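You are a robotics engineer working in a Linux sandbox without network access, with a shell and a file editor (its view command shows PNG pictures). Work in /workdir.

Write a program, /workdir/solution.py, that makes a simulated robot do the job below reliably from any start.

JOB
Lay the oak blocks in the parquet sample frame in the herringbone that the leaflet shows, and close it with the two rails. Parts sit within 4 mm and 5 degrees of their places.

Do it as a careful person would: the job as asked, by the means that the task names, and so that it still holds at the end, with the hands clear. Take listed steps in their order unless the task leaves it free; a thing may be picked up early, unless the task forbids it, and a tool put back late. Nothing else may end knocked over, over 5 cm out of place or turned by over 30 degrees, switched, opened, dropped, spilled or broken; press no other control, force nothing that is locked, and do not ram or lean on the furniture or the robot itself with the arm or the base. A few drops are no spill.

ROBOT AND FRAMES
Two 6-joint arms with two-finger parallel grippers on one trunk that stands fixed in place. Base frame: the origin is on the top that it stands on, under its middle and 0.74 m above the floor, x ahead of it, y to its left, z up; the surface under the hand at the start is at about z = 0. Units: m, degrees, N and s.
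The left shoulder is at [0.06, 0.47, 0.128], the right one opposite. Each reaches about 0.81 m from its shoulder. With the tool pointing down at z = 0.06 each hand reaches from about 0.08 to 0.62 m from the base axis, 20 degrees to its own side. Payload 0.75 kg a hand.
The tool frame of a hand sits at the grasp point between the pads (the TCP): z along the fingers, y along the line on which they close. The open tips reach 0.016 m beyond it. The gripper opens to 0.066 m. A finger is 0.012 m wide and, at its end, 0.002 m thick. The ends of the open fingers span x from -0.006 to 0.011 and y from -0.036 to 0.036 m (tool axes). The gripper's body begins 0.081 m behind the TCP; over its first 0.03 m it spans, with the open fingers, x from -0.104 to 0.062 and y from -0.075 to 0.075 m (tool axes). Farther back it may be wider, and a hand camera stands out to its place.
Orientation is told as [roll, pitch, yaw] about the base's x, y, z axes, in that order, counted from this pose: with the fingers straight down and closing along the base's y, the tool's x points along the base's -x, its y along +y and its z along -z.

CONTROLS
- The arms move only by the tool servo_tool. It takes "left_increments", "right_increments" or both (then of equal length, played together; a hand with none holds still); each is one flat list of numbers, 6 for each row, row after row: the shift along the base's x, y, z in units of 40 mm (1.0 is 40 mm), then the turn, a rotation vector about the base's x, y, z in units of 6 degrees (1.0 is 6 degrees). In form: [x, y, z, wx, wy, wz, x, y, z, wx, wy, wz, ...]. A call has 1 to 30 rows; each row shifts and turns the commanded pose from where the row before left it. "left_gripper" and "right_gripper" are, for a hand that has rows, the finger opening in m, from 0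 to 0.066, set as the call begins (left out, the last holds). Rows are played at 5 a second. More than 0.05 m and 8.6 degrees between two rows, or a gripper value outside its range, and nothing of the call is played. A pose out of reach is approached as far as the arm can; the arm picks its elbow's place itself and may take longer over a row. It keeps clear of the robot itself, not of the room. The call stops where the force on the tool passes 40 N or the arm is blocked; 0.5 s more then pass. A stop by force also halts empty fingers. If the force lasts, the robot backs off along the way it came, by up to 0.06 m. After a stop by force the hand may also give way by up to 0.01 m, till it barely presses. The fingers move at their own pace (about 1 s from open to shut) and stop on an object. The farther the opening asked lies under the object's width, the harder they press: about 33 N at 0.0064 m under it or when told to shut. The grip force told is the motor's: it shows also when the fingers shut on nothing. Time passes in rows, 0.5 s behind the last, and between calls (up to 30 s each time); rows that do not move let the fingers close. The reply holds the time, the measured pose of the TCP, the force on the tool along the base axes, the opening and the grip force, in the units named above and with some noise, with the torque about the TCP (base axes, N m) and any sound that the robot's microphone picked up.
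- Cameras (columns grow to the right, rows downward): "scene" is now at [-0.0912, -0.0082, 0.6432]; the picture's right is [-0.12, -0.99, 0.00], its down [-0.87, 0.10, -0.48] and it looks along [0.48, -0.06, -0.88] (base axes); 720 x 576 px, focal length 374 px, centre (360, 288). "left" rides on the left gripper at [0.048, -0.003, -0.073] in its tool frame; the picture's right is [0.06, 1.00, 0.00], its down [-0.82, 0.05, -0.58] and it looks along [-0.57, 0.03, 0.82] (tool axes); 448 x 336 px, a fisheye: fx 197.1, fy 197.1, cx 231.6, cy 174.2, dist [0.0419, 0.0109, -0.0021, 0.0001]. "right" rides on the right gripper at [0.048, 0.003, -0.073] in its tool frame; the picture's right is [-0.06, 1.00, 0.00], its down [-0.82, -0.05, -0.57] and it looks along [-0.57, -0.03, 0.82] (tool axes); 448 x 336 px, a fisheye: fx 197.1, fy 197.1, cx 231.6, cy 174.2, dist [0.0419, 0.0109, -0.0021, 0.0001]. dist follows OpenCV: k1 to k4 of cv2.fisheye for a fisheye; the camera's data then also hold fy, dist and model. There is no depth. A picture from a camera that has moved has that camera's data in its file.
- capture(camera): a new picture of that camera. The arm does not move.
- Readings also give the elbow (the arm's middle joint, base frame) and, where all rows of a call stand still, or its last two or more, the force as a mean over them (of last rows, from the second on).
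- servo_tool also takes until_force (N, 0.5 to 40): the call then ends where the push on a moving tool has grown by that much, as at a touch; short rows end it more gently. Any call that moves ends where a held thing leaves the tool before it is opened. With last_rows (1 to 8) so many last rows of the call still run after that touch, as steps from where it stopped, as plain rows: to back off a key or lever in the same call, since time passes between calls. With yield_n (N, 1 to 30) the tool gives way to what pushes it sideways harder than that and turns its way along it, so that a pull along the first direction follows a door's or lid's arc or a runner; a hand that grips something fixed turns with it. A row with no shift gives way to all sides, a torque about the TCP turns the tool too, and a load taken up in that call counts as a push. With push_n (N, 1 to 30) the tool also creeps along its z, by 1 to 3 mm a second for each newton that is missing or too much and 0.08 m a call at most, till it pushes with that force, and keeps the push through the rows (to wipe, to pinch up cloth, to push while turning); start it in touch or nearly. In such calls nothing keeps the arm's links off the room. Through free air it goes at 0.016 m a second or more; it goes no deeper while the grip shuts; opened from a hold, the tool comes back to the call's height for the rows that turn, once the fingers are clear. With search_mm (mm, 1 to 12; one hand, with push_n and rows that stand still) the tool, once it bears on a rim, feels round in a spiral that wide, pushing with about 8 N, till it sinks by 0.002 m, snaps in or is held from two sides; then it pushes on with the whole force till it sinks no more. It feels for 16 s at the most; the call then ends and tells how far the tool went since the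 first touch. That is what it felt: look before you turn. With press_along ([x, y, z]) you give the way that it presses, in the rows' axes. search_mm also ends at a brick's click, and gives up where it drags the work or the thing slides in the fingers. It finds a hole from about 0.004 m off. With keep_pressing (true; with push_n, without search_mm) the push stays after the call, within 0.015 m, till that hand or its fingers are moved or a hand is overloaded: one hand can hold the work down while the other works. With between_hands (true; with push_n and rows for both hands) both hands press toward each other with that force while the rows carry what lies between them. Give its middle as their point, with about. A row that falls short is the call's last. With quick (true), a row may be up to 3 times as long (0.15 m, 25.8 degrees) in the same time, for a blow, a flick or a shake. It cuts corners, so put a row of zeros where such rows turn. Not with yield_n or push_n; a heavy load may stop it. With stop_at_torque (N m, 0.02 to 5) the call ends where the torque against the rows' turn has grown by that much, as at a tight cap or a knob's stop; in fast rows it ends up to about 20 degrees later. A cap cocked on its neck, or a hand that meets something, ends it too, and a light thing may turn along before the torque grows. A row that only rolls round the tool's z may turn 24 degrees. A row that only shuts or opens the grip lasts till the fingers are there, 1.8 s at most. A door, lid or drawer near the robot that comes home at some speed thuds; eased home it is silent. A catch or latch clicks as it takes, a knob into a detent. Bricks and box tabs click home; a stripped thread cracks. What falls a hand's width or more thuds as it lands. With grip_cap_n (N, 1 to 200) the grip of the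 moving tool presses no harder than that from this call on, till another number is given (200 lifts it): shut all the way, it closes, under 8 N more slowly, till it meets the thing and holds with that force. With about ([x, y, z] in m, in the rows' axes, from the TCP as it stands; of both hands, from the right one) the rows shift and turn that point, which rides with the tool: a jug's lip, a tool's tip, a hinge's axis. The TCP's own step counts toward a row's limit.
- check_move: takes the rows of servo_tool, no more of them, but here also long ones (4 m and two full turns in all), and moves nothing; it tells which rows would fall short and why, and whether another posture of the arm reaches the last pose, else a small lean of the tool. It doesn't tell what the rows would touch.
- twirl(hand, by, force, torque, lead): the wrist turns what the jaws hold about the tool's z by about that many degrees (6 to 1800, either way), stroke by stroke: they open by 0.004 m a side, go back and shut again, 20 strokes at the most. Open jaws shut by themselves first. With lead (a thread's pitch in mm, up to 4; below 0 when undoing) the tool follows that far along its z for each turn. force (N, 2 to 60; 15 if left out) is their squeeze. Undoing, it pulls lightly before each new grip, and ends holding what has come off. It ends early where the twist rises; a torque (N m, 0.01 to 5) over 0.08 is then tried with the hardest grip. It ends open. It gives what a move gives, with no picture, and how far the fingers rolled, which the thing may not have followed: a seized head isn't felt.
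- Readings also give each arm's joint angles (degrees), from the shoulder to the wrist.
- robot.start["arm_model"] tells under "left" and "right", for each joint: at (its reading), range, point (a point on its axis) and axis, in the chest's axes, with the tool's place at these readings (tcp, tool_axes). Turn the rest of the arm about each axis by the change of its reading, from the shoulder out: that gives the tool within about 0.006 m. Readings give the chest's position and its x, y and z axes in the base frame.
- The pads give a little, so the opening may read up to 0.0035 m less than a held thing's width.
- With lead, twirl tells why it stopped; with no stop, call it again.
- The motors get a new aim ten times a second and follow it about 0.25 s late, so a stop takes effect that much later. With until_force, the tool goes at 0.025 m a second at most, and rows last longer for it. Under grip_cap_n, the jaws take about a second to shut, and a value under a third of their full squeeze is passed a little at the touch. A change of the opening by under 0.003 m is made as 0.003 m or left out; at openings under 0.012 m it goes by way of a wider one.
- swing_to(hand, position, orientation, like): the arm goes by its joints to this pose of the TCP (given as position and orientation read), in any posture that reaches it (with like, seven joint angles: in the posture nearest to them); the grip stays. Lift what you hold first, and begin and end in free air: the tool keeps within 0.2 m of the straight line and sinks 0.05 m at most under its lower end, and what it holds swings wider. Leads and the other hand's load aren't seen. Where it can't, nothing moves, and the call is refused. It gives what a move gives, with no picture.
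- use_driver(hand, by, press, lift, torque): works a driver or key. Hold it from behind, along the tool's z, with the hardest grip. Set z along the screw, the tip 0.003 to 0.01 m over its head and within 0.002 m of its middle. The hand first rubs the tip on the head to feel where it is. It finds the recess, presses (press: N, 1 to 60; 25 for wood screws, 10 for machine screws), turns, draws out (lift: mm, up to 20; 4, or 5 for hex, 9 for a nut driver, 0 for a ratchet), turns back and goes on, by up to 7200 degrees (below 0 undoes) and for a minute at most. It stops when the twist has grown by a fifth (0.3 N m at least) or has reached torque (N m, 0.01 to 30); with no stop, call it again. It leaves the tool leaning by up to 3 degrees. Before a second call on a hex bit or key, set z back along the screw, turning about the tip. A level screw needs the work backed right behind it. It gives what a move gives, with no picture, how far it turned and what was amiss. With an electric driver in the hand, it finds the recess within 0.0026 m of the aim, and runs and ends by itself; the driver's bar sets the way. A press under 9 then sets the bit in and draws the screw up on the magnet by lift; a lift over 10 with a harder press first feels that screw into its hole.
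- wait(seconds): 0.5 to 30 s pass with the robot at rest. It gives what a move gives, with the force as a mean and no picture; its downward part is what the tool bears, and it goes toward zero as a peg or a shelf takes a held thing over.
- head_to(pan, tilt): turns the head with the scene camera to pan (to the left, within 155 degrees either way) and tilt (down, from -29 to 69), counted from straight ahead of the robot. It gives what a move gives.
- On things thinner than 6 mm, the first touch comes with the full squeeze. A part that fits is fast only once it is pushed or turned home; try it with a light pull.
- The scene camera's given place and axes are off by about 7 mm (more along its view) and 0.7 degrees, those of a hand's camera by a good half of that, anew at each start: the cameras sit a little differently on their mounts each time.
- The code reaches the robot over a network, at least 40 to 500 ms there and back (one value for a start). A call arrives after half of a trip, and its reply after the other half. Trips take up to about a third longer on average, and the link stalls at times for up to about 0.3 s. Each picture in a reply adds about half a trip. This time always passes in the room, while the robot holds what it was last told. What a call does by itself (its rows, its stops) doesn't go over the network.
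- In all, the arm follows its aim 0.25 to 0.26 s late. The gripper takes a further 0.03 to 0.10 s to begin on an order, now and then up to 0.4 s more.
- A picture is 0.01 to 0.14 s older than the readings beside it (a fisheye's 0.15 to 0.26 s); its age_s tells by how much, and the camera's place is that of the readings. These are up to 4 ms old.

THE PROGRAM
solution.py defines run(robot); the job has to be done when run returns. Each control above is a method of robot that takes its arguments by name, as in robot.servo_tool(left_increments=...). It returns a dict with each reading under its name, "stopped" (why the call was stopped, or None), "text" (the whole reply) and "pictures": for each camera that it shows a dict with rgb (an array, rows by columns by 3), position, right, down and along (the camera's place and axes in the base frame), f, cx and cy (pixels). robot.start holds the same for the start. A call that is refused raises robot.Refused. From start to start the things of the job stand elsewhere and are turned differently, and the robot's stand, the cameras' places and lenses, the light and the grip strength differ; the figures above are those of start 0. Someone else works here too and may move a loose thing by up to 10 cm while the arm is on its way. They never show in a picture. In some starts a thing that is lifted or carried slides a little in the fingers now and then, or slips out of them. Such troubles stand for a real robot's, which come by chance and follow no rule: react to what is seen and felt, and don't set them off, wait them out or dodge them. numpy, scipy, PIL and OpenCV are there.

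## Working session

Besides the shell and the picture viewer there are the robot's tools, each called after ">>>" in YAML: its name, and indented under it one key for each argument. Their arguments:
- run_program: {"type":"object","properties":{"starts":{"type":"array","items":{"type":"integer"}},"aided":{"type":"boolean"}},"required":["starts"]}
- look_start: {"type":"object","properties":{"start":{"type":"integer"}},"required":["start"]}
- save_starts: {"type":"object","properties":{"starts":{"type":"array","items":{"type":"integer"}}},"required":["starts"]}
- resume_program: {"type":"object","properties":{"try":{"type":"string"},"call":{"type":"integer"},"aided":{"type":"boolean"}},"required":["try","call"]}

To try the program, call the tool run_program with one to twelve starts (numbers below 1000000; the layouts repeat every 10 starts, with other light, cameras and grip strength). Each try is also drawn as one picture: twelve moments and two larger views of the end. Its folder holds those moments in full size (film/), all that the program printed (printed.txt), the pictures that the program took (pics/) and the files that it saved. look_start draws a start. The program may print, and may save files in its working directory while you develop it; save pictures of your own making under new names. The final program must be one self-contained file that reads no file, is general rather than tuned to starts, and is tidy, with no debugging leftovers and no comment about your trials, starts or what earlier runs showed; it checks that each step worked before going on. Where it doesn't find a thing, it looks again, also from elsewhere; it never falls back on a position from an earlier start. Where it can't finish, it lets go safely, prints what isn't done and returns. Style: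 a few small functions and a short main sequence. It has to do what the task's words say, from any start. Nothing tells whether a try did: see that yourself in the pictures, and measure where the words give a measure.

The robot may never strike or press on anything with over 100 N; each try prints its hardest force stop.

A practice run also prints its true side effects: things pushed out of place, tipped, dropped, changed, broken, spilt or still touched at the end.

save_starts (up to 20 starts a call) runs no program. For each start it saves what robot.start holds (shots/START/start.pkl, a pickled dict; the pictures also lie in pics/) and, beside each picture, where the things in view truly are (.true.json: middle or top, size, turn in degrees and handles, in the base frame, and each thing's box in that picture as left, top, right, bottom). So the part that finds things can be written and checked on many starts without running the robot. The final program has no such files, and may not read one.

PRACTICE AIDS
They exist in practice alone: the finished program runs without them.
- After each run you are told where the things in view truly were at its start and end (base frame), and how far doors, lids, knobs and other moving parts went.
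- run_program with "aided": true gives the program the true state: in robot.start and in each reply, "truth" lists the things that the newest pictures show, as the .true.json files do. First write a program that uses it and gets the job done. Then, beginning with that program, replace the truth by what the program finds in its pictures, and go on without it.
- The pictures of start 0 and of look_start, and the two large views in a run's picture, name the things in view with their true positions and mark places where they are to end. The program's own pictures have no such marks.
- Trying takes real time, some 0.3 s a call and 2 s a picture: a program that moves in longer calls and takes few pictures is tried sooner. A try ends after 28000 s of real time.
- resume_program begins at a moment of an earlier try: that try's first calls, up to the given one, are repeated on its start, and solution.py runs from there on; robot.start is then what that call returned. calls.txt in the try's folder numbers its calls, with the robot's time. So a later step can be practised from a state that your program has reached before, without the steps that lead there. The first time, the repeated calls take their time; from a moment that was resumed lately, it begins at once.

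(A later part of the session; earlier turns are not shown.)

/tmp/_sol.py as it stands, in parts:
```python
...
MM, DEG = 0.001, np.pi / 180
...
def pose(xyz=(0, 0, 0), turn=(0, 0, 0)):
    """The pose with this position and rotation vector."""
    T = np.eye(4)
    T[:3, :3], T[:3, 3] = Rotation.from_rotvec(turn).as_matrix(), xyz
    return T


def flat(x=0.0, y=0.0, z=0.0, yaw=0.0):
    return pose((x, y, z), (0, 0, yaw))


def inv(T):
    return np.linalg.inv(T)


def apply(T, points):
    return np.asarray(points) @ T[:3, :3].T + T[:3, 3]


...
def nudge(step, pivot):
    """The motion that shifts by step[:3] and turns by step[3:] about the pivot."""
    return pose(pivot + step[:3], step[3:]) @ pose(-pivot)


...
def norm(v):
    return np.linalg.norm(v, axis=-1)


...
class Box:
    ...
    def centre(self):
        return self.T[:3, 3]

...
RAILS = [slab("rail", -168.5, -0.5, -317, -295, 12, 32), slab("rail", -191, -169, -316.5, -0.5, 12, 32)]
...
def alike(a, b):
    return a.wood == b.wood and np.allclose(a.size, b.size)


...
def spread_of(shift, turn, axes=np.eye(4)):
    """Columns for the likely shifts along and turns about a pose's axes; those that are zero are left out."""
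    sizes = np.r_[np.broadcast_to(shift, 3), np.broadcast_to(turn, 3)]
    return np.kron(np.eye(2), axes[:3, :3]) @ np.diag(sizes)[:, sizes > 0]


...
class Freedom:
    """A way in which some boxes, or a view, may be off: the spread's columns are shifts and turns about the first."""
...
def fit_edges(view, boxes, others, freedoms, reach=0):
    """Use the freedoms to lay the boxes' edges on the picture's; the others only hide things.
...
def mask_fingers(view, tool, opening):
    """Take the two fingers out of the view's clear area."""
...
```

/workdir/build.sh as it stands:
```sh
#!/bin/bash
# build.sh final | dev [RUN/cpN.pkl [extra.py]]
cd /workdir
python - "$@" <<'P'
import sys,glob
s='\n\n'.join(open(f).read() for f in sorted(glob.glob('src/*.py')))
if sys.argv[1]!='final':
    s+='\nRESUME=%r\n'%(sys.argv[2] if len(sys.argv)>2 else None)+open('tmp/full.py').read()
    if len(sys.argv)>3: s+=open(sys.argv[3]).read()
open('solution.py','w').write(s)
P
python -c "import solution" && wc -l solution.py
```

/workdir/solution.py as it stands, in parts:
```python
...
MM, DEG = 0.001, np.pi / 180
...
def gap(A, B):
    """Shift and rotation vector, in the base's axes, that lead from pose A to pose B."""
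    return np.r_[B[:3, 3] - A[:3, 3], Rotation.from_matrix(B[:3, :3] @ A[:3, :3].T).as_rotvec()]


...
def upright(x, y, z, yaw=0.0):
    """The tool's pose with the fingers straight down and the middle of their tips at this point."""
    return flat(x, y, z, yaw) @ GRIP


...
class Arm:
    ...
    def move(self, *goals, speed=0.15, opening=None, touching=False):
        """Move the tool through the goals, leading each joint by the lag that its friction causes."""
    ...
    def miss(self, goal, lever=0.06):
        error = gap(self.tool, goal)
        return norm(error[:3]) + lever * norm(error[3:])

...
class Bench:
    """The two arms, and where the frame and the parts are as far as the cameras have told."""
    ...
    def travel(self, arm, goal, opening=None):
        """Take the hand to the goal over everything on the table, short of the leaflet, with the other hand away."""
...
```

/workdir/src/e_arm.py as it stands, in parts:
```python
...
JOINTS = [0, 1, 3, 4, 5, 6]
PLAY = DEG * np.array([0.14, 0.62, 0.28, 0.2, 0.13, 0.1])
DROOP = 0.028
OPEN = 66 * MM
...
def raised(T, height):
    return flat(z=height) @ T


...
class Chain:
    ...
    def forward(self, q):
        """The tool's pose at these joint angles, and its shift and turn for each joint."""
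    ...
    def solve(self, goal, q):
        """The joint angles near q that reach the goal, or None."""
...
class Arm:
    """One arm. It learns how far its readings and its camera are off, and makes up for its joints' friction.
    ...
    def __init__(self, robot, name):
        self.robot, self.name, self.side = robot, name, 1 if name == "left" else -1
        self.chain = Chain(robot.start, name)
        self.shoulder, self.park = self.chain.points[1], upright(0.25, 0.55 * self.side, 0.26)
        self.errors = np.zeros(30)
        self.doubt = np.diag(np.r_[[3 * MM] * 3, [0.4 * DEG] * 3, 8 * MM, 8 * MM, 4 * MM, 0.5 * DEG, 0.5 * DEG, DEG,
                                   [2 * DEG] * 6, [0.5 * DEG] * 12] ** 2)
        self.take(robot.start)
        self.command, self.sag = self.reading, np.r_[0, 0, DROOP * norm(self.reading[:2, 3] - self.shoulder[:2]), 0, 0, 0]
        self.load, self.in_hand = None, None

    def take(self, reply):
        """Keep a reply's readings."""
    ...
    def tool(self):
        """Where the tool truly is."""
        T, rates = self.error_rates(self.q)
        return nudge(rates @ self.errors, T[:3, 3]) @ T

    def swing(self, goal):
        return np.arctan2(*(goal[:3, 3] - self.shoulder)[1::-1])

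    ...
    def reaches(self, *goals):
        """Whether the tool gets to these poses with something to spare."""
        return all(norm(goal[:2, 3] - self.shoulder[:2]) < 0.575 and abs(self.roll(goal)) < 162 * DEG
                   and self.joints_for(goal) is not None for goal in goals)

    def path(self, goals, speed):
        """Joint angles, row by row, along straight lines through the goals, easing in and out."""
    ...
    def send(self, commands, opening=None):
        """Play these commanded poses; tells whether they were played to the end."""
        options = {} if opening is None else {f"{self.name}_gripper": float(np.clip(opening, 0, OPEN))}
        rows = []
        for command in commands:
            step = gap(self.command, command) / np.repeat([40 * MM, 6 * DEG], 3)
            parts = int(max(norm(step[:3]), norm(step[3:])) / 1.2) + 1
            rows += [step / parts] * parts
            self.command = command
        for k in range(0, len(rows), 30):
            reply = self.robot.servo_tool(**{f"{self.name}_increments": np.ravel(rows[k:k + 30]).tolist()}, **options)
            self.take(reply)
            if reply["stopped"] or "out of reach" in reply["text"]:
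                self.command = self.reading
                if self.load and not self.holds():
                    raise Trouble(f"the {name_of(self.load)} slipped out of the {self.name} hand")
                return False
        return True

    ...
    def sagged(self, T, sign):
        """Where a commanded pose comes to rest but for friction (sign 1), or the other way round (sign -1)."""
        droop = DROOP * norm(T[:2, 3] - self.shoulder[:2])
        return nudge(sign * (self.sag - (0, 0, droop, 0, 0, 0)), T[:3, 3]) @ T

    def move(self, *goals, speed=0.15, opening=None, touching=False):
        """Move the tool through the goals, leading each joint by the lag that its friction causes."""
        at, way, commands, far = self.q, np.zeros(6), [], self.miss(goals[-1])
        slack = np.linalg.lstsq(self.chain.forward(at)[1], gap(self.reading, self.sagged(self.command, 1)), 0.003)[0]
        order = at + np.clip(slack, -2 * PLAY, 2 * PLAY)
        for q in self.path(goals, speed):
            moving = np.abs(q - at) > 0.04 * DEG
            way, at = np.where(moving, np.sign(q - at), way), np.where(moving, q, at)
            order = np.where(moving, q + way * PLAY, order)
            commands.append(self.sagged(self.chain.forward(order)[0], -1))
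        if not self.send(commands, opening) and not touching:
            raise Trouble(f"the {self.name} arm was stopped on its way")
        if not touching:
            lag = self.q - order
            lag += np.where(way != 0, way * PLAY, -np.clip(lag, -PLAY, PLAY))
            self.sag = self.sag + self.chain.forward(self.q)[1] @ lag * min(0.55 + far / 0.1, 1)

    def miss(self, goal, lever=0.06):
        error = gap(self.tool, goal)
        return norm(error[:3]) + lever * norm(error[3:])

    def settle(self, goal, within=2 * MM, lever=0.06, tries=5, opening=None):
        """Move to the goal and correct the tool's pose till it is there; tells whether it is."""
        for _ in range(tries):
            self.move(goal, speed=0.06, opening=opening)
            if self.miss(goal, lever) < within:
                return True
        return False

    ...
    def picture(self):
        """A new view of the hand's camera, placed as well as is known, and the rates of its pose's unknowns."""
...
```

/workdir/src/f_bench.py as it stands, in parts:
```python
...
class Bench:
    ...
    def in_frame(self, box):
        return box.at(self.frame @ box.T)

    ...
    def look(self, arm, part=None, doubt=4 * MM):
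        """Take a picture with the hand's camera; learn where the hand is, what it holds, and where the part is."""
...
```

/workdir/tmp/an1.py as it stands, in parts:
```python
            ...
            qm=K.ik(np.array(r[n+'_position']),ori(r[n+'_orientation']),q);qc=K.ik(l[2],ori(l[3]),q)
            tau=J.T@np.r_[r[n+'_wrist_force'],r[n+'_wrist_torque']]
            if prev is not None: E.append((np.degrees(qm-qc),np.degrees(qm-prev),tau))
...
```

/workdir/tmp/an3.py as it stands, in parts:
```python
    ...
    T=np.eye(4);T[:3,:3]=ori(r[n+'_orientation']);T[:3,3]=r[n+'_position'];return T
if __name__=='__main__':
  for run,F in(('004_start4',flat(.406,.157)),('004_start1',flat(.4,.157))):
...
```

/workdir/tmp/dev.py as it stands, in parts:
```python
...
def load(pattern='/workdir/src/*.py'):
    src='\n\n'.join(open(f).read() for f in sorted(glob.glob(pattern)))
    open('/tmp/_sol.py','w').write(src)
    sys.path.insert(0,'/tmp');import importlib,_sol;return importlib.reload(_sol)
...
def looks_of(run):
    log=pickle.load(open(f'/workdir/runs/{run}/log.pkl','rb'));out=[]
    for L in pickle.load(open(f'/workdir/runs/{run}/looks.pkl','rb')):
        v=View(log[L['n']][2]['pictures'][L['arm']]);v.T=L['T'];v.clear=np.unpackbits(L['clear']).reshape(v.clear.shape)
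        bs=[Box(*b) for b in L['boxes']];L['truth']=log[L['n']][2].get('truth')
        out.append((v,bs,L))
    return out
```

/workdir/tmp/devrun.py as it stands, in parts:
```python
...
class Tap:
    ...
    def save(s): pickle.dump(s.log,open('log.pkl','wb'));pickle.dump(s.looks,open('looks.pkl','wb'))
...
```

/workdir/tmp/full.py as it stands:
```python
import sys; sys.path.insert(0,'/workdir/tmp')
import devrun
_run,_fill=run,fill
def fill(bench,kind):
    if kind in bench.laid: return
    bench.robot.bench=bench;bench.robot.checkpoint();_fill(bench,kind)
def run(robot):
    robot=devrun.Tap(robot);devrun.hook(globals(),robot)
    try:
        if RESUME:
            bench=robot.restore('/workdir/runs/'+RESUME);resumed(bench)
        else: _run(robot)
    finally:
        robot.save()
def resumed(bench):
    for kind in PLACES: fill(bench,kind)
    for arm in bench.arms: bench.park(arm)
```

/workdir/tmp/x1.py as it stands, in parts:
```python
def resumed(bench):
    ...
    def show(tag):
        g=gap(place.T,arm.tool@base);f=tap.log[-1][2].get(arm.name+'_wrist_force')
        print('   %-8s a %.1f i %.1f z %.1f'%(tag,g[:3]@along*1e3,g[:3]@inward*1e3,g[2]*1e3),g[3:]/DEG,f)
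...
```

```bash
cd /workdir && cat > tmp/fric.py <<'E'
import sys; sys.path.insert(0,'tmp')
from dev import *
class R: pass
def data(run):
    log=pickle.load(open(f'runs/{run}/log.pkl','rb'));r=R();r.start=log[0][2];out={}
    arms={n:Arm(r,n) for n in('left','right')}
    for n in arms: out[n]=[];arms[n].qc=arms[n].q
    for i,(k,kw,rep) in enumerate(log[1:]):
        if k!='servo_tool': continue
        for n,a in arms.items():
            if n+'_increments' not in kw: continue
            rows=np.reshape(kw[n+'_increments'],(-1,6))*np.repeat([.04,6*DEG],3);qs=[a.qc];q0=a.q
            for s in rows:
                a.command=nudge(s,a.command[:3,3])@a.command
                q=a.chain.solve(a.command,qs[-1]);qs.append(qs[-1] if q is None else q)
            a.qc=qs[-1];a.take(rep)
            if rep['stopped'] or 'out of reach' in rep['text']: a.command=a.reading;a.qc=a.q;continue
            qs=np.array(qs)/DEG
            # distance commanded since last reversal
            d=np.zeros(6)
            for j in range(6):
                lo=qs[-1,j]-qs[:,j];best=0
                for v in lo[::-1]:
                    if abs(v)>abs(best) and v*best>=0: best=v
                    elif abs(best-v)>0.15: break
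                d[j]=best
            J=a.chain.forward(a.q)[1]
            tau=J.T@np.r_[rep[n+'_wrist_force'],rep[n+'_wrist_torque']]
            out[n].append(np.r_[i,norm(a.reading[:2,3]-a.shoulder[:2]),a.reading[2,3],len(rows),a.opening,(a.q-a.qc)/DEG,d,(a.q-q0)/DEG,a.q/DEG,tau])
    return {n:np.array(v) for n,v in out.items()}
if __name__=='__main__':
    D={}
    for run in sys.argv[1:]:
        for n,v in data(run).items(): D[run,n]=v
    pickle.dump(D,open('tmp/fric.pkl','wb'))
E
python tmp/fric.py 008_start1 008_start4 009_start1 011_start4 011_start10 && cat > tmp/fric2.py <<'E'
import pickle,numpy as np
np.set_printoptions(linewidth=200,suppress=True,precision=2)
D=pickle.load(open('tmp/fric.pkl','rb'))
for j in range(6):
  print('joint',j)
  for key,v in D.items():
    if len(v)<60: continue
    r,z,lag,d,dq,tau=v[:,1],v[:,2],v[:,5+j],v[:,11+j],v[:,17+j],v[:,29+j]
    ok=(np.abs(dq)>0.25)&(np.sign(dq)==np.sign(d))&(np.abs(d)>[.5,2,1,.7,.5,.4][j])&(z>0.055)
    s=np.sign(d);big=np.abs(d)>6
    A=np.c_[np.ones(len(r)),r-.4,-s,-s*(r-.4),-s*big][ok];c=np.linalg.lstsq(A,lag[ok],rcond=None)[0]
    k=np.polyfit(lag,tau,1)
    print('  ',key,ok.sum(),c,'rms %.2f'%np.std(A@c-lag[ok]),' Nm/deg %.2f corr %.2f'%(k[0],np.corrcoef(lag,tau)[0,1]))
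E
python tmp/fric2.py
```

```text
joint 0
   ('008_start1', 'left') 39 [0.08 2.54 0.2  0.55 0.04] rms 0.18  Nm/deg 0.33 corr 0.38
   ('008_start1', 'right') 23 [-0.02 -0.35  0.33 -0.13 -0.26] rms 0.22  Nm/deg 0.11 corr 0.12
   ('008_start4', 'left') 43 [ 0.19  0.96  0.19 -0.87 -0.23] rms 0.35  Nm/deg 0.27 corr 0.27
   ('008_start4', 'right') 23 [-0.05 -1.9   0.01  0.96  0.04] rms 0.20  Nm/deg 0.15 corr 0.18
   ('009_start1', 'left') 45 [0.2  1.59 0.16 0.03 0.01] rms 0.20  Nm/deg 0.38 corr 0.40
   ('009_start1', 'right') 53 [-0.11  0.56  0.23  0.03 -0.15] rms 0.27  Nm/deg 0.21 corr 0.25
   ('011_start4', 'left') 38 [ 0.05  1.43  0.14 -0.73 -0.05] rms 0.17  Nm/deg 0.39 corr 0.36
   ('011_start4', 'right') 87 [ 0.06 -3.32  0.43 -3.08 -0.4 ] rms 0.68  Nm/deg 0.12 corr 0.25
joint 1
   ('008_start1', 'left') 37 [0.24 6.59 0.64 2.09 0.01] rms 0.31  Nm/deg 0.59 corr 0.35
   ('008_start1', 'right') 19 [0.22 2.62 0.8  0.81 0.11] rms 0.22  Nm/deg 0.49 corr 0.28
   ('008_start4', 'left') 38 [0.26 7.36 0.63 2.89 0.  ] rms 0.37  Nm/deg 0.60 corr 0.37
   ('008_start4', 'right') 25 [0.26 3.34 0.76 1.14 0.08] rms 0.29  Nm/deg 0.63 corr 0.36
   ('009_start1', 'left') 50 [0.62 6.42 0.65 2.06 0.02] rms 0.40  Nm/deg 0.56 corr 0.39
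   ('009_start1', 'right') 52 [ 0.27  2.03  0.77  1.37 -0.19] rms 0.28  Nm/deg 1.05 corr 0.51
   ('011_start4', 'left') 55 [ 0.62  6.5   0.73  1.56 -0.01] rms 0.39  Nm/deg 0.70 corr 0.43
   ('011_start4', 'right') 76 [ 0.48  1.4   0.81  0.56 -0.3 ] rms 0.43  Nm/deg 1.42 corr 0.57
joint 2
   ('008_start1', 'left') 52 [ 0.48 -4.94  0.82 -3.32 -0.1 ] rms 0.59  Nm/deg 1.62 corr 0.48
   ('008_start1', 'right') 29 [-0.39  9.67 -0.48  6.69  0.28] rms 0.40  Nm/deg 2.18 corr 0.55
   ('008_start4', 'left') 52 [ 0.24 -4.2   0.75 -1.46 -0.18] rms 0.71  Nm/deg 1.62 corr 0.49
   ('008_start4', 'right') 28 [-0.29  6.19 -0.08  4.38  0.15] rms 0.47  Nm/deg 2.70 corr 0.58
   ('009_start1', 'left') 68 [-0.02 -5.43  0.6  -1.56 -0.05] rms 0.75  Nm/deg 1.29 corr 0.41
   ('009_start1', 'right') 59 [ 0.42  4.15  0.35  0.94 -0.03] rms 0.49  Nm/deg 1.78 corr 0.49
   ('011_start4', 'left') 68 [ 0.03 -6.08  0.7  -1.9  -0.01] rms 0.64  Nm/deg 1.72 corr 0.50
   ('011_start4', 'right') 91 [-0.16  5.79  0.46  0.63 -0.19] rms 0.63  Nm/deg 1.55 corr 0.46
joint 3
   ('008_start1', 'left') 20 [-0.21 -4.03  0.32  0.94  0.24] rms 0.33  Nm/deg 0.05 corr 0.18
   ('008_start1', 'right') 9 [-0.42 -0.43  0.83  0.56 -0.4 ] rms 0.29  Nm/deg 0.03 corr 0.14
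   ('008_start4', 'left') 17 [-0.29 -2.68  0.35 -0.73  0.32] rms 0.25  Nm/deg 0.05 corr 0.12
   ('008_start4', 'right') 15 [-0.15 -0.04  0.41  1.82  0.06] rms 0.52  Nm/deg 0.08 corr 0.36
   ('009_start1', 'left') 23 [-0.26 -4.12  0.24  0.17  0.18] rms 0.30  Nm/deg -0.03 corr -0.10
   ('009_start1', 'right') 20 [-0.19 -0.96  0.66  0.94 -0.17] rms 0.38  Nm/deg 0.04 corr 0.19
   ('011_start4', 'left') 32 [-0.28 -3.45  0.07 -0.48  0.55] rms 0.29  Nm/deg 0.01 corr 0.03
   ('011_start4', 'right') 44 [-0.34  1.79  0.4  -0.48  0.34] rms 0.78  Nm/deg 0.01 corr 0.04
joint 4
   ('008_start1', 'left') 53 [ 0.47  1.61  0.26 -0.32  0.02] rms 0.74  Nm/deg -0.31 corr -0.15
   ('008_start1', 'right') 25 [-0.03 -2.52  0.12  0.23  0.3 ] rms 0.44  Nm/deg -0.76 corr -0.20
   ('008_start4', 'left') 53 [ 0.59  3.08  0.34 -0.91 -0.09] rms 0.79  Nm/deg -0.35 corr -0.16
   ('008_start4', 'right') 34 [ 0.13 -2.01  0.3   0.15  0.21] rms 0.42  Nm/deg -0.56 corr -0.15
   ('009_start1', 'left') 72 [ 0.76  2.83  0.32 -0.03 -0.1 ] rms 0.77  Nm/deg -0.42 corr -0.19
   ('009_start1', 'right') 76 [-0.02 -3.59  0.21 -0.36  0.13] rms 0.57  Nm/deg -0.22 corr -0.09
   ('011_start4', 'left') 74 [ 0.59  3.03  0.28 -0.2  -0.12] rms 0.74  Nm/deg -0.34 corr -0.15
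   ('011_start4', 'right') 124 [ 0.4  -4.52  0.31 -0.33  0.46] rms 0.73  Nm/deg -0.07 corr -0.04
joint 5
   ('008_start1', 'left') 51 [ 0.29  1.44  0.2  -0.59 -0.21] rms 0.31  Nm/deg -0.01 corr -0.17
   ('008_start1', 'right') 22 [ 0.18 -2.18  0.23  0.27 -0.47] rms 0.30  Nm/deg -0.01 corr -0.15
   ('008_start4', 'left') 50 [ 0.33  1.05  0.27 -1.33 -0.39] rms 0.42  Nm/deg 0.00 corr 0.04
   ('008_start4', 'right') 22 [ 0.1  -1.18  0.36 -0.25 -0.59] rms 0.31  Nm/deg -0.03 corr -0.45
   ('009_start1', 'left') 59 [ 0.51  0.56  0.2   0.32 -0.14] rms 0.33  Nm/deg 0.01 corr 0.17
   ('009_start1', 'right') 57 [-0.08 -0.34  0.41 -0.07 -0.51] rms 0.38  Nm/deg -0.01 corr -0.13
   ('011_start4', 'left') 68 [0.19 1.37 0.01 0.29 0.17] rms 0.32  Nm/deg 0.02 corr 0.17
   ('011_start4', 'right') 99 [ 0.28 -4.21  0.31  0.53 -0.52] rms 0.70  Nm/deg -0.00 corr -0.03
```

```bash
cd /workdir && cat > tmp/fric2.py <<'E'
import pickle,numpy as np
np.set_printoptions(linewidth=200,suppress=True,precision=2)
D=pickle.load(open('tmp/fric.pkl','rb'))
for j in range(6):
  print('joint',j)
  allA=[];ally=[]
  for key,v in D.items():
    if len(v)<100: continue
    mv=np.abs(v[:,11:17]).max(1)>0.05;v=v[mv]
    r,z,lag,d,dq,tau=v[:,1],v[:,2],v[:,5+j],v[:,11+j],v[:,17+j],v[:,29+j]
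    ok=(np.abs(dq)>0.2)&(np.abs(d)>[.5,1.8,1,.7,.5,.4][j])&(z>0.045)
    s=np.sign(d)
    p=ok[1:]&ok[:-1]&(np.abs(np.diff(r))<.03)&(np.abs(dq[1:])<15)
    ds=np.diff(s)[p];y=np.diff(lag)[p];rr=r[1:][p];dt=np.diff(tau)[p]
    A=np.c_[-ds,-ds*(rr-.4)];c=np.linalg.lstsq(A,y,rcond=None)[0]
    rev=ds!=0
    print('  ',key,p.sum(),rev.sum(),c,'rms same %.2f rev %.2f'%(np.std(y[~rev]),np.std((A@c-y)[rev])),'tau half',np.linalg.lstsq(A,dt,rcond=None)[0],'Nm/deg %.2f'%(dt@y/(y@y)))
E
python tmp/fric2.py
```

```text
joint 0
   ('008_start1', 'left') 10 7 [0.28 0.85] rms same 0.04 rev 0.30 tau half [ 0.13 -0.15] Nm/deg 0.17
   ('008_start4', 'left') 8 7 [0.1  0.02] rms same 0.00 rev 0.16 tau half [ 0.08 -0.09] Nm/deg 0.27
   ('009_start1', 'left') 5 5 [0.1  2.47] rms same nan rev 0.15 tau half [-0.05  0.04] Nm/deg -0.52
   ('009_start1', 'right') 16 10 [0.12 0.06] rms same 0.15 rev 0.22 tau half [ 0.08 -0.12] Nm/deg -0.03
   ('011_start4', 'left') 7 5 [ 0.18 -0.38] rms same 0.07 rev 0.08 tau half [0.16 0.22] Nm/deg 0.46
   ('011_start4', 'right') 38 19 [ 0.19 -0.33] rms same 0.37 rev 0.26 tau half [ 0.08 -0.21] Nm/deg 0.29
joint 1
   ('008_start1', 'left') 11 5 [0.63 1.06] rms same 0.26 rev 0.06 tau half [0.46 0.26] Nm/deg 0.40
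   ('008_start4', 'left') 12 6 [0.67 0.91] rms same 0.37 rev 0.17 tau half [ 0.49 -3.28] Nm/deg 0.34
   ('009_start1', 'left') 15 7 [0.65 2.48] rms same 0.36 rev 0.22 tau half [0.72 1.63] Nm/deg 1.04
   ('009_start1', 'right') 19 11 [0.58 1.76] rms same 0.36 rev 0.37 tau half [ 0.36 -0.78] Nm/deg 0.50
   ('011_start4', 'left') 18 11 [0.65 1.86] rms same 0.38 rev 0.33 tau half [0.61 1.72] Nm/deg 0.76
   ('011_start4', 'right') 19 12 [0.66 2.06] rms same 0.22 rev 0.27 tau half [ 0.1  -2.39] Nm/deg 0.04
joint 2
   ('008_start1', 'left') 23 15 [0.38 0.21] rms same 0.19 rev 0.19 tau half [2.42 3.32] Nm/deg 5.63
   ('008_start4', 'left') 21 11 [ 0.56 -1.92] rms same 0.34 rev 0.27 tau half [ 2.1  12.68] Nm/deg 5.29
   ('009_start1', 'left') 28 14 [ 0.37 -0.21] rms same 0.55 rev 0.42 tau half [ 1.75 14.04] Nm/deg 3.77
   ('009_start1', 'right') 33 15 [0.44 0.97] rms same 0.33 rev 0.41 tau half [2.78 5.21] Nm/deg 4.76
   ('011_start4', 'left') 26 13 [ 0.53 -1.49] rms same 0.77 rev 0.36 tau half [2.46 5.64] Nm/deg 3.22
   ('011_start4', 'right') 36 22 [0.27 0.74] rms same 0.82 rev 0.65 tau half [2.69 0.69] Nm/deg 2.95
joint 3
   ('008_start1', 'left') 8 4 [0.12 0.1 ] rms same 0.16 rev 0.16 tau half [0.05 0.5 ] Nm/deg 0.14
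   ('008_start4', 'left') 5 2 [0.22 0.21] rms same 0.17 rev 0.00 tau half [ 0.06 -0.15] Nm/deg 0.00
   ('009_start1', 'left') 6 4 [ 0.25 -0.27] rms same 0.09 rev 0.02 tau half [0.03 0.19] Nm/deg 0.05
   ('009_start1', 'right') 2 1 [-0.04  0.01] rms same 0.00 rev 0.00 tau half [-0.12  0.02] Nm/deg -1.10
   ('011_start4', 'left') 9 9 [0.16 0.08] rms same nan rev 0.12 tau half [0.08 0.25] Nm/deg 0.43
   ('011_start4', 'right') 9 9 [0.22 5.53] rms same nan rev 0.62 tau half [-0.02  1.19] Nm/deg 0.08
joint 4
   ('008_start1', 'left') 26 13 [0.17 0.52] rms same 0.21 rev 0.20 tau half [-1.11 -4.33] Nm/deg -3.35
   ('008_start4', 'left') 24 11 [0.13 0.36] rms same 0.35 rev 0.32 tau half [-1.26 -7.28] Nm/deg -2.03
   ('009_start1', 'left') 30 13 [ 0.25 -0.53] rms same 0.57 rev 0.30 tau half [ -0.8 -11.9] Nm/deg -1.73
   ('009_start1', 'right') 43 23 [ 0.23 -0.27] rms same 0.31 rev 0.45 tau half [-1.07 -4.8 ] Nm/deg -2.40
   ('011_start4', 'left') 30 11 [ 0.23 -0.23] rms same 0.77 rev 0.25 tau half [-1.21 -2.85] Nm/deg -0.40
   ('011_start4', 'right') 58 28 [ 0.26 -0.09] rms same 1.11 rev 0.48 tau half [-1.17 -2.09] Nm/deg -0.53
joint 5
   ('008_start1', 'left') 19 14 [ 0.09 -0.11] rms same 0.06 rev 0.16 tau half [ 0.   -0.04] Nm/deg -0.03
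   ('008_start4', 'left') 14 9 [ 0.04 -0.07] rms same 0.07 rev 0.25 tau half [0.   0.09] Nm/deg 0.06
   ('009_start1', 'left') 10 4 [0.24 0.57] rms same 0.15 rev 0.06 tau half [0.01 0.01] Nm/deg 0.08
   ('009_start1', 'right') 15 11 [0.11 0.09] rms same 0.16 rev 0.17 tau half [-0.01  0.01] Nm/deg -0.08
   ('011_start4', 'left') 14 6 [ 0.22 -0.67] rms same 0.17 rev 0.39 tau half [ 0.02 -0.11] Nm/deg 0.07
   ('011_start4', 'right') 35 23 [ 0.16 -0.44] rms same 0.28 rev 0.27 tau half [-0.01  0.04] Nm/deg -0.04
numpy/_core/_methods.py:222: RuntimeWarning: Degrees of freedom <= 0 for slice
  ret = _var(a, axis=axis, dtype=dtype, out=out, ddof=ddof,
numpy/_core/_methods.py:180: RuntimeWarning: invalid value encountered in divide
  arrmean = um.true_divide(arrmean, div, out=arrmean,
numpy/_core/_methods.py:214: RuntimeWarning: invalid value encountered in scalar divide
  ret = ret.dtype.type(ret / rcount)
```

```bash
cd /workdir && cat > tmp/x2.py <<'E'

def _run(robot):
    import pickle
    bench=Bench(robot);rng=np.random.default_rng(0);out=[]
    for arm in bench.arms: arm.move(arm.park)
    for arm in bench.arms:
        for x,y,yaw in((.27,.42,0),(.3,.22,20),(.3,.08,90),(.25,-.04,0)):
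            p0=np.r_[x,y*arm.side,.08];yaw*=DEG*arm.side
            bench.travel(arm,upright(*p0,yaw));p=p0.copy()
            for k in range(30):
                if k%3==0: p[2]=p0[2]+(0.02 if p[2]<=p0[2] else -0.01) if rng.random()<.7 else p[2]+rng.choice([-.01,.01])
                elif k%3==1: p[:2]=p0[:2]+rng.uniform(-.008,.008,2)
                goal=upright(*p,yaw);q0=arm.q;rows=arm.path([goal],0.05) if arm.miss(goal)>1e-5 else [q0]
                sp=rng.choice([.02,.06])
                arm.move(goal,speed=sp)
                out.append(np.r_[arm.side,k,sp,norm(p[:2]-arm.shoulder[:2]),(rows[-1]-q0)/DEG,(arm.q-rows[-1])/DEG,gap(goal,arm.tool)/np.repeat([MM,DEG],3)])
    np.save('moves.npy',out)
E
./build.sh dev "" tmp/x2.py; grep -n "^RESUME" solution.py
```

```text
1282 solution.py
1248:RESUME=''
```

>>> run_program:
  starts: [1,4]
  aided: true

```text
start 1: the program ran to its end; ended at 404 s after 254 calls; force stops 0; side effects: none; picture: runs/015_start1/film.png
truly, at the start (base frame, m): long light oak block middle [0.251, 0.305, 0.01], turned -8.0 degrees; long light oak block middle [0.263, -0.289, 0.01], turned 3.0 degrees; long light oak block middle [0.265, 0.37, 0.01], turned 0.0 degrees; square light oak block middle [0.406, 0.357, 0.01], turned 6.0 degrees; square dark oak block middle [0.415, -0.42, 0.01], turned -13.0 degrees; long light oak block middle [0.231, -0.35, 0.01], turned 1.0 degrees; long dark oak block middle [0.259, 0.465, 0.01], turned -21.0 degrees; short dark oak block middle [0.41, 0.277, 0.01], turned -37.0 degrees; short dark oak block middle [0.384, -0.351, 0.01], turned 0.0 degrees; long dark oak block middle [0.261, -0.465, 0.01], turned 28.0 degrees; square dark oak block middle [0.379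, 0.478, 0.01], turned 34.0 degrees; long dark oak block middle [0.43, -0.283, 0.01], turned -1.0 degrees; short frame rail middle [0.238, 0.222, 0.01], turned 3.0 degrees; long frame rail middle [0.32, -0.211, 0.01], turned 6.0 degrees
truly, at the end (base frame, m): long light oak block middle [0.251, 0.305, 0.01], turned -8.0 degrees; long light oak block middle [0.263, -0.289, 0.01], turned 3.0 degrees; long light oak block middle [0.265, 0.37, 0.01], turned 0.0 degrees; square light oak block middle [0.406, 0.357, 0.01], turned 6.0 degrees; square dark oak block middle [0.415, -0.42, 0.01], turned -13.0 degrees; long light oak block middle [0.231, -0.35, 0.01], turned 1.0 degrees; long dark oak block middle [0.259, 0.465, 0.01], turned -21.0 degrees; short dark oak block middle [0.41, 0.277, 0.01], turned -37.0 degrees; short dark oak block middle [0.384, -0.351, 0.01], turned 0.0 degrees; long dark oak block middle [0.261, -0.465, 0.01], turned 28.0 degrees; square dark oak block middle [0.379, 0.478, 0.01], turned 34.0 degrees; long dark oak block middle [0.43, -0.283, 0.01], turned -1.0 degrees; short frame rail middle [0.238, 0.222, 0.01], turned 3.0 degrees; long frame rail middle [0.375, -0.234, 0.01], turned 6.0 degrees; parquet leaflet middle [0.596, 0.061, 0.133], turned -96.0 degrees

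start 4: the program ran to its end; ended at 379 s after 253 calls; force stops 0; side effects: none; picture: runs/015_start4/film.png
truly, at the start (base frame, m): long light oak block middle [0.231, 0.293, 0.01], turned -9.0 degrees; long light oak block middle [0.254, -0.272, 0.01], turned 3.0 degrees; long light oak block middle [0.22, 0.386, 0.01], turned 2.0 degrees; square light oak block middle [0.442, 0.38, 0.01], turned 17.0 degrees; square dark oak block middle [0.463, -0.431, 0.01], turned -14.0 degrees; long light oak block middle [0.199, -0.362, 0.01], turned -3.0 degrees; long dark oak block middle [0.262, 0.474, 0.01], turned -11.0 degrees; short dark oak block middle [0.383, 0.288, 0.01], turned -20.0 degrees; short dark oak block middle [0.373, -0.351, 0.01], turned 7.0 degrees; long dark oak block middle [0.239, -0.438, 0.01], turned -5.0 degrees; square dark oak block middle [0.512, 0.432, 0.01], turned 3.0 degrees; long dark oak block middle [0.429, -0.28, 0.01], turned 9.0 degrees; short frame rail middle [0.286, 0.22, 0.01], turned 0.0 degrees; long frame rail middle [0.399, -0.21, 0.01], turned 0.0 degrees
truly, at the end (base frame, m): long light oak block middle [0.231, 0.293, 0.01], turned -9.0 degrees; long light oak block middle [0.254, -0.272, 0.01], turned 3.0 degrees; long light oak block middle [0.22, 0.386, 0.01], turned 2.0 degrees; square light oak block middle [0.442, 0.38, 0.01], turned 17.0 degrees; square dark oak block middle [0.463, -0.431, 0.01], turned -14.0 degrees; long light oak block middle [0.199, -0.362, 0.01], turned -3.0 degrees; long dark oak block middle [0.262, 0.474, 0.01], turned -11.0 degrees; short dark oak block middle [0.383, 0.288, 0.01], turned -20.0 degrees; long dark oak block middle [0.239, -0.438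, 0.01], turned -5.0 degrees; square dark oak block middle [0.512, 0.432, 0.01], turned 3.0 degrees; long dark oak block middle [0.429, -0.28, 0.01], turned 9.0 degrees; short frame rail middle [0.286, 0.22, 0.01], turned 0.0 degrees; long frame rail middle [0.399, -0.21, 0.01], turned 0.0 degrees; parquet leaflet middle [0.595, 0.044, 0.133], turned -98.0 degrees
```

```bash
cd /workdir && cat > tmp/fric3.py <<'E'
import numpy as np,sys
np.set_printoptions(linewidth=200,suppress=True,precision=2)
M=np.vstack([np.load(f'runs/{r}/moves.npy') for r in sys.argv[1:]])
k,sp,r,dq,e,g=M[:,1],M[:,2],M[:,3],M[:,4:10],M[:,10:16],M[:,16:22]
for m in range(3):
    s=(k%3==m)&(k>2);print('type',m,'rms',np.sqrt((g[s]**2).mean(0)),'p95',np.percentile(np.abs(g[s]),95,0))
for j in range(6):
    way=np.zeros(len(M));old=way.copy();w=0
    for i in range(len(M)):
        old[i]=w
        if abs(dq[i,j])>.04: w=np.sign(dq[i,j])
        way[i]=w
    for lo,hi in((.04,.3),(.3,1),(1,99)):
        s=(k>1)&(np.abs(dq[:,j])>lo)&(np.abs(dq[:,j])<hi)
        if s.sum()<15: continue
        rev=(way!=old)*1.
        A=np.c_[rev,rev*(r-.4),1-rev,rev*(sp<.03)][s];y=(e[:,j]*way)[s];c=np.linalg.lstsq(A,y,rcond=None)[0]
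        print(j,(lo,hi),s.sum(),'overshoot: rev, rev*r, same, rev*slow',c,'rms %.2f'%np.std(A@c-y))
E
python tmp/fric3.py 015_start1 015_start4
```

```text
type 0 rms [0.82 0.86 1.75 0.22 0.21 0.18] p95 [1.56 1.69 3.29 0.4  0.4  0.38]
type 1 rms [1.05 0.9  2.02 0.23 0.28 0.16] p95 [2.02 1.75 4.29 0.41 0.5  0.3 ]
type 2 rms [0.63 0.67 1.32 0.18 0.25 0.17] p95 [1.27 1.31 2.48 0.4  0.48 0.4 ]
0 (0.04, 0.3) 228 overshoot: rev, rev*r, same, rev*slow [-0.03  0.05  0.03  0.01] rms 0.12
0 (0.3, 1) 79 overshoot: rev, rev*r, same, rev*slow [-0.03 -0.13 -0.07  0.04] rms 0.12
0 (1, 99) 44 overshoot: rev, rev*r, same, rev*slow [-0.15  0.04 -0.13  0.1 ] rms 0.18
1 (0.04, 0.3) 134 overshoot: rev, rev*r, same, rev*slow [ 0.01 -1.94  0.05 -0.02] rms 0.17
1 (0.3, 1) 143 overshoot: rev, rev*r, same, rev*slow [-0.09 -2.   -0.11 -0.01] rms 0.20
1 (1, 99) 145 overshoot: rev, rev*r, same, rev*slow [-0.27 -2.86 -0.1   0.1 ] rms 0.23
2 (0.04, 0.3) 94 overshoot: rev, rev*r, same, rev*slow [-0.05  0.1   0.03 -0.04] rms 0.16
2 (0.3, 1) 122 overshoot: rev, rev*r, same, rev*slow [-0.23  0.67 -0.01  0.13] rms 0.26
2 (1, 99) 212 overshoot: rev, rev*r, same, rev*slow [-0.1   0.3   0.04 -0.03] rms 0.42
3 (0.04, 0.3) 320 overshoot: rev, rev*r, same, rev*slow [ 0.04 -0.17  0.09  0.  ] rms 0.13
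3 (0.3, 1) 17 overshoot: rev, rev*r, same, rev*slow [ 0.01 -0.28  0.11  0.04] rms 0.17
4 (0.04, 0.3) 141 overshoot: rev, rev*r, same, rev*slow [-0.04  0.03  0.02  0.  ] rms 0.17
4 (0.3, 1) 101 overshoot: rev, rev*r, same, rev*slow [-0.09  0.57 -0.05  0.04] rms 0.27
4 (1, 99) 174 overshoot: rev, rev*r, same, rev*slow [-0.04  0.6   0.04 -0.08] rms 0.30
5 (0.04, 0.3) 238 overshoot: rev, rev*r, same, rev*slow [-0.02  0.03  0.06  0.02] rms 0.20
5 (0.3, 1) 111 overshoot: rev, rev*r, same, rev*slow [-0.05 -0.75  0.   -0.07] rms 0.20
5 (1, 99) 45 overshoot: rev, rev*r, same, rev*slow [-0.04  0.82 -0.09 -0.09] rms 0.24
```

```bash
cd /workdir && python - <<'P'
s=open('src/e_arm.py').read()
s=s.replace('''PLAY = DEG * np.array([0.14, 0.62, 0.28, 0.2, 0.13, 0.1])
''','''PLAY, PLAY_PER_METRE = DEG * np.array([0.15, 0.2, 0.31, 0.19, 0.14, 0.11]), DEG * np.array([0, 1.15, 0, 0, 0, 0])
''')
s=s.replace('''    def swing(self, goal):''','''    def radius(self, goal):
        return norm(goal[:2, 3] - self.shoulder[:2])

    def swing(self, goal):''')
s=s.replace("DROOP * norm(self.reading[:2, 3] - self.shoulder[:2])","DROOP * self.radius(self.reading)")
s=s.replace("norm(goal[:2, 3] - self.shoulder[:2]) < 0.575","self.radius(goal) < 0.575")
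s=s.replace('''        droop = DROOP * norm(T[:2, 3] - self.shoulder[:2])
        return nudge(sign * (self.sag - (0, 0, droop, 0, 0, 0)), T[:3, 3]) @ T''','''        return nudge(sign * (self.sag - (0, 0, DROOP * self.radius(T), 0, 0, 0)), T[:3, 3]) @ T''')
a=s.index('    def move(');b=s.index('    def miss(')
m=s[a:b].replace('PLAY','play').replace('''        slack =''','''        play = PLAY + PLAY_PER_METRE * self.radius(goals[-1])
        slack =''')
s=s[:a]+m+s[b:]
open('src/e_arm.py','w').write(s)
P
cat > tmp/x1.py <<'E'

def resumed(bench):
    arm=[a for a in bench.arms if a.load][0];part=arm.load;tap=bench.robot
    place=bench.in_frame([r for r in RAILS if alike(r,part)][0])
    axis=int(place.size[0]>0.2);along,inward=bench.frame[:3,axis],bench.frame[:3,1-axis]
    rng=np.random.default_rng(2);bench.look(arm)
    def show(tag):
        g=gap(place.T,arm.tool@base)
        print('%s(a%.1f i%.1f z%.1f w%.1f)'%(tag,g[:3]@along*1e3,g[:3]@inward*1e3,g[2]*1e3,g[5]/DEG),end=' ')
    def truth():
        view=arm.picture()[0];mask_fingers(view,arm.tool,arm.opening);part.T=arm.tool@arm.in_hand
        f=Freedom([part],spread_of(MM*np.r_[.5,.4,.5],DEG*np.r_[.4,3,.4],arm.tool));tl=fit_edges(view,[part],[b for b in bench.fixed+bench.parts if b is not part],[f],10)
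        ends=apply(part.T,[(s*(part.size[0]/2-.02),0,0) for s in(-1,1)])[:,2]-place.centre[2]
        for t in tap.truth:
            if t['name']==('long' if axis else 'short')+' frame rail': print('\n   TRUE z',t['centre'][2]*1e3-22,'tilt',t.get('tilt'),'ends',ends*1e3,tl[part])
    for k in range(10):
        err=rng.uniform(-1,1,3)*(2*MM,1.5*MM,0.5*DEG);base=arm.in_hand
        print('trial',k,err/(MM,MM,DEG))
        def at(a,i,z,yaw=0): return pose((a+err[0])*along+(i+err[1])*inward+(0,0,z))@place.T@flat(yaw=yaw+err[2])@inv(base)
        a0=-6*MM
        arm.settle(at(a0,-4*MM,25*MM),1.8*MM,part.size[0]/2,tries=6)
        arm.move(at(a0,-4*MM,12*MM),speed=0.02,touching=True);show('pegs')
        arm.move(at(a0,-4*MM,12*MM),at(4*MM,-4*MM,12*MM),speed=0.015,touching=True);show('wall')
        a=gap(at(0,0,0),arm.tool)[:3]@along
        for i in (6,-5,6,-5):
            arm.move(at(a-.3*MM,0,8*MM) if abs(gap(at(0,0,0),arm.tool)[:3]@inward)<2*MM else at(a,-4*MM,9*MM),at(a-.3*MM,i*MM,6*MM),speed=0.012,touching=True);show('%d'%i)
        arm.move(at(a-.5*MM,0,7*MM),speed=0.01,touching=True);show('mid');truth()
        T=arm.tool
        arm.move(raised(T,25*MM),speed=0.03,touching=True)
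        o=sys.stdout;sys.stdout=None;bench.look(arm);sys.stdout=o
E
./build.sh dev 012_start4/cp262.pkl tmp/x1.py
```

```text
1298 solution.py
```

>>> resume_program:
  try: "012_start4"
  call: 761
  aided: true

```text
start 4: the program ran to its end; ended at 1457 s after 147 calls; force stops 0; side effects: parquet long rail is still touched; picture: runs/016_start4/film.png
truly, at the start (base frame, m): long light oak block middle [0.231, 0.293, 0.01], turned -9.0 degrees; long light oak block middle [0.254, -0.272, 0.01], turned 3.0 degrees; long light oak block middle [0.22, 0.386, 0.01], turned 2.0 degrees; square light oak block middle [0.442, 0.38, 0.01], turned 17.0 degrees; square dark oak block middle [0.463, -0.431, 0.01], turned -14.0 degrees; long light oak block middle [0.199, -0.362, 0.01], turned -3.0 degrees; long dark oak block middle [0.262, 0.474, 0.01], turned -11.0 degrees; short dark oak block middle [0.383, 0.288, 0.01], turned -20.0 degrees; short dark oak block middle [0.373, -0.351, 0.01], turned 7.0 degrees; long dark oak block middle [0.239, -0.438, 0.01], turned -5.0 degrees; square dark oak block middle [0.512, 0.432, 0.01], turned 3.0 degrees; long dark oak block middle [0.429, -0.28, 0.01], turned 9.0 degrees; short frame rail middle [0.286, 0.22, 0.01], turned 0.0 degrees; long frame rail middle [0.399, -0.21, 0.01], turned 0.0 degrees
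truly, at the end (base frame, m): long light oak block middle [0.3, 0.053, 0.022], turned 90.0 degrees; long light oak block middle [0.342, 0.011, 0.022], turned 90.0 degrees; long light oak block middle [0.258, 0.094, 0.022], turned 90.0 degrees; square light oak block middle [0.258, -0.114, 0.022], turned 180.0 degrees; square dark oak block middle [0.259, 0.011, 0.022], turned -90.0 degrees; long light oak block middle [0.384, -0.03, 0.022], turned 90.0 degrees; long dark oak block middle [0.341, 0.137, 0.022], turned 0.0 degrees; short dark oak block middle [0.362, 0.095, 0.022], turned 0.0 degrees; short dark oak block middle [0.279, -0.031, 0.022], turned 0.0 degrees; long dark oak block middle [0.341, -0.114, 0.022], turned 0.0 degrees; square dark oak block middle [0.384, 0.053, 0.022], turned 0.0 degrees; long dark oak block middle [0.299, -0.072, 0.022], turned -180.0 degrees; short frame rail middle [0.32, -0.148, 0.022], turned 180.0 degrees; long frame rail middle [0.221, -0.003, 0.054], turned -89.0 degrees; parquet leaflet middle [0.595, 0.044, 0.133], turned -98.0 degrees
4) 6(a0.4 i-2.1 z6.2 w0.9) -5(a-0.2 i-4.0 z5.4 w1.0) 6(a-0.3 i-1.2 z6.5 w0.3) -5(a-0.1 i-4.5 z6.8 w1.2) mid(a-0.2 i-3.4 z6.9 w0.7) 
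   TRUE z 8.0 tilt 3 ends [-0.1 14.1] (np.int64(63), np.int64(76))
trial 2 [-1.2 -1.3 -0.2]
pegs(a-8.4 i-5.1 z13.1 w-0.1) wall(a0.5 i-6.6 z11.7 w-0.2) 6(a-0.0 i-0.3 z7.3 w0.3) -5(a-0.2 i-1.6 z7.4 w0.4) 6(a0.2 i-0.2 z7.1 w0.1) -5(a-0.3 i-0.5 z6.4 w-0.1) mid(a-0.3 i-0.5 z6.2 w-0.1) 
   TRUE z 7.0 tilt 2 ends [ 1.8 10.7] (np.int64(60), np.int64(74))
trial 3 [ 0.6  0.2 -0.3]
pegs(a-5.4 i-4.8 z13.8 w-0.1) wall(a1.0 i-3.7 z11.7 w-0.4) 6(a0.9 i-0.0 z7.8 w0.2) -5(a1.2 i-0.7 z6.7 w0.2) 6(a1.1 i-0.4 z7.3 w-0.0) -5(a1.1 i-0.8 z6.6 w-0.1) mid(a1.0 i-1.0 z6.9 w-0.2) 
   TRUE z 7.0 tilt 2 ends [7.8 6.4] (np.int64(58), np.int64(69))
trial 4 [-0.3  0.5 -0.1]
pegs(a-6.2 i-3.6 z15.0 w-0.2) wall(a1.4 i-3.1 z13.4 w-0.2) 6(a0.9 i-1.0 z6.6 w0.8) -5(a0.6 i-0.5 z7.9 w0.4) 6(a0.9 i0.5 z7.4 w0.0) -5(a0.6 i-0.7 z6.9 w0.3) mid(a0.5 i0.2 z6.9 w0.0) 
   TRUE z 8.0 tilt 2 ends [ 0.6 13. ] (np.int64(65), np.int64(74))
trial 5 [0.5 1.4 0.2]
pegs(a-6.1 i-3.5 z14.1 w0.1) wall(a1.2 i-3.8 z12.0 w0.0) 6(a1.1 i-0.2 z7.8 w0.2) -5(a1.1 i-0.9 z6.4 w0.2) 6(a1.3 i-0.0 z7.7 w0.3) -5(a0.8 i-0.7 z6.6 w0.2) mid(a0.9 i-0.6 z6.9 w0.2) 
   TRUE z 8.0 tilt 1 ends [ 4.2 10.1] (np.int64(67), np.int64(74))
trial 6 [-0.4 -0.9 -0.2]
pegs(a-7.2 i-6.0 z14.1 w-0.2) wall(a1.3 i-5.1 z11.9 w-0.2) 6(a1.4 i-0.2 z7.2 w0.2) -5(a1.0 i-0.9 z6.6 w-0.0) 6(a0.7 i-0.5 z6.4 w0.1) -5(a0.9 i-1.1 z6.8 w0.2) mid(a0.9 i-1.2 z6.6 w0.2) 
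   TRUE z 7.0 tilt 2 ends [ 2. 11.] (np.int64(66), np.int64(74))
trial 7 [0.  1.2 0.3]
   settle 6 False [-0.  -0.2 -2.3  0.1  0.2 -0.2]
pegs(a-5.8 i-0.7 z15.3 w-0.0) wall(a2.1 i-1.9 z13.1 w0.4) 6(a1.7 i-0.4 z8.1 w0.5) -5(a1.8 i-0.4 z7.1 w0.2) 6(a1.7 i0.1 z7.8 w0.4) -5(a1.9 i-1.0 z6.6 w0.4) mid(a1.8 i-0.6 z6.8 w0.4) 
   TRUE z 8.0 tilt 2 ends [ 2.5 10.9] (np.int64(62), np.int64(75))
trial 8 [-0.7  1.3 -0. ]
   settle 5 True [-0.5 -0.5 -0.2 -0.   0.1 -0. ]
pegs(a-6.3 i-2.5 z13.2 w0.1) wall(a2.6 i-1.8 z11.9 w-0.1) 6(a2.0 i-0.2 z8.2 w0.2) -5(a2.4 i-1.0 z6.8 w0.0) 6(a2.2 i-0.6 z7.4 w0.3) -5(a1.4 i-1.1 z6.6 w0.2) mid(a2.2 i-0.8 z7.3 w0.4) 
   TRUE z 8.0 tilt 2 ends [ 3.4 11.2] (np.int64(65), np.int64(76))
trial 9 [ 0.8 -1.2 -0.4]
pegs(a-7.2 i-7.1 z11.9 w-0.3) wall(a2.6 i-6.2 z11.9 w-0.4) 6(a1.9 i-0.3 z7.5 w0.1) -5(a1.9 i-2.5 z7.9 w0.3) 6(a2.0 i-0.4 z7.2 w-0.1) -5(a1.6 i-2.9 z7.5 w0.4) mid(a1.5 i-2.8 z7.9 w0.3) 
   TRUE z 9.0 tilt 2 ends [ 3.9 12.2] (np.int64(68), np.int64(74))
```

```bash
cd /workdir && head -14 runs/016_start4/printed.txt | cut -c1-260
```

```text
2 look0 r  sup 0.90/208 corr [-0.2  0.3 -0.   0.  -0.1  0. ] load 72/74 [ 2.5 -1.  18.5 -0.2 -0.4 -0.2] est-true [-0.3  0.3 -0.1 -0.3] TRUE-PLACE [-0.5  1.  36.   0. ] 0.1s
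trial 0 [-1.  -0.6  0.3]
pegs(a-7.4 i-5.4 z14.1 w0.5) wall(a1.1 i-3.8 z12.6 w0.4) 6(a0.4 i-1.0 z7.0 w0.7) -5(a0.1 i-2.1 z6.5 w0.8) 6(a0.6 i0.0 z7.0 w0.3) -5(a0.4 i-0.9 z6.3 w0.4) mid(a0.4 i-0.8 z7.1 w0.3) 
   TRUE z 8.0 tilt 2 ends [ 1.5 13.9] (np.int64(62), np.int64(75))
trial 1 [-1.6  0.3  0.2]
pegs(a-8.0 i-5.0 z12.6 w0.4) wall(a0.6 i-4.5 z11.2 w0.4) 6(a0.4 i-2.1 z6.2 w0.9) -5(a-0.2 i-4.0 z5.4 w1.0) 6(a-0.3 i-1.2 z6.5 w0.3) -5(a-0.1 i-4.5 z6.8 w1.2) mid(a-0.2 i-3.4 z6.9 w0.7) 
   TRUE z 8.0 tilt 3 ends [-0.1 14.1] (np.int64(63), np.int64(76))
trial 2 [-1.2 -1.3 -0.2]
pegs(a-8.4 i-5.1 z13.1 w-0.1) wall(a0.5 i-6.6 z11.7 w-0.2) 6(a-0.0 i-0.3 z7.3 w0.3) -5(a-0.2 i-1.6 z7.4 w0.4) 6(a0.2 i-0.2 z7.1 w0.1) -5(a-0.3 i-0.5 z6.4 w-0.1) mid(a-0.3 i-0.5 z6.2 w-0.1) 
   TRUE z 7.0 tilt 2 ends [ 1.8 10.7] (np.int64(60), np.int64(74))
trial 3 [ 0.6  0.2 -0.3]
pegs(a-5.4 i-4.8 z13.8 w-0.1) wall(a1.0 i-3.7 z11.7 w-0.4) 6(a0.9 i-0.0 z7.8 w0.2) -5(a1.2 i-0.7 z6.7 w0.2) 6(a1.1 i-0.4 z7.3 w-0.0) -5(a1.1 i-0.8 z6.6 w-0.1) mid(a1.0 i-1.0 z6.9 w-0.2) 
   TRUE z 7.0 tilt 2 ends [7.8 6.4] (np.int64(58), np.int64(69))
trial 4 [-0.3  0.5 -0.1]
```

```bash
cd /workdir
cat > tmp/x3.py <<'E'

def _run(robot):
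    import pickle
    bench=Bench(robot);out=[];R=robot._r
    for arm in bench.arms: arm.move(arm.park)
    for arm in bench.arms[:1]:
        for sw in (-75,-45,-15,20):
          for r in (.13,.15,.17,.19,.21,.23):
            for z in (.006,.05):
                p=arm.shoulder[:2]+r*np.r_[np.cos(sw*DEG),np.sin(sw*DEG)]
                poses=[upright(*p,z,(sw+roll)*DEG) for roll in range(-165,166,15)]
                T=arm.command;rows=[]
                for P in poses: rows.append(gap(T,P)/np.repeat([40*MM,6*DEG],3));T=P
                rep=R.check_move(**{arm.name+'_increments':np.ravel(rows).tolist()})
                out.append((sw,r,z,rep['text']))
    pickle.dump(out,open('cm.pkl','wb'));print(out[4][3],out[-1][3],list(rep))
E
./build.sh dev "" tmp/x3.py
```

```text
1284 solution.py
```

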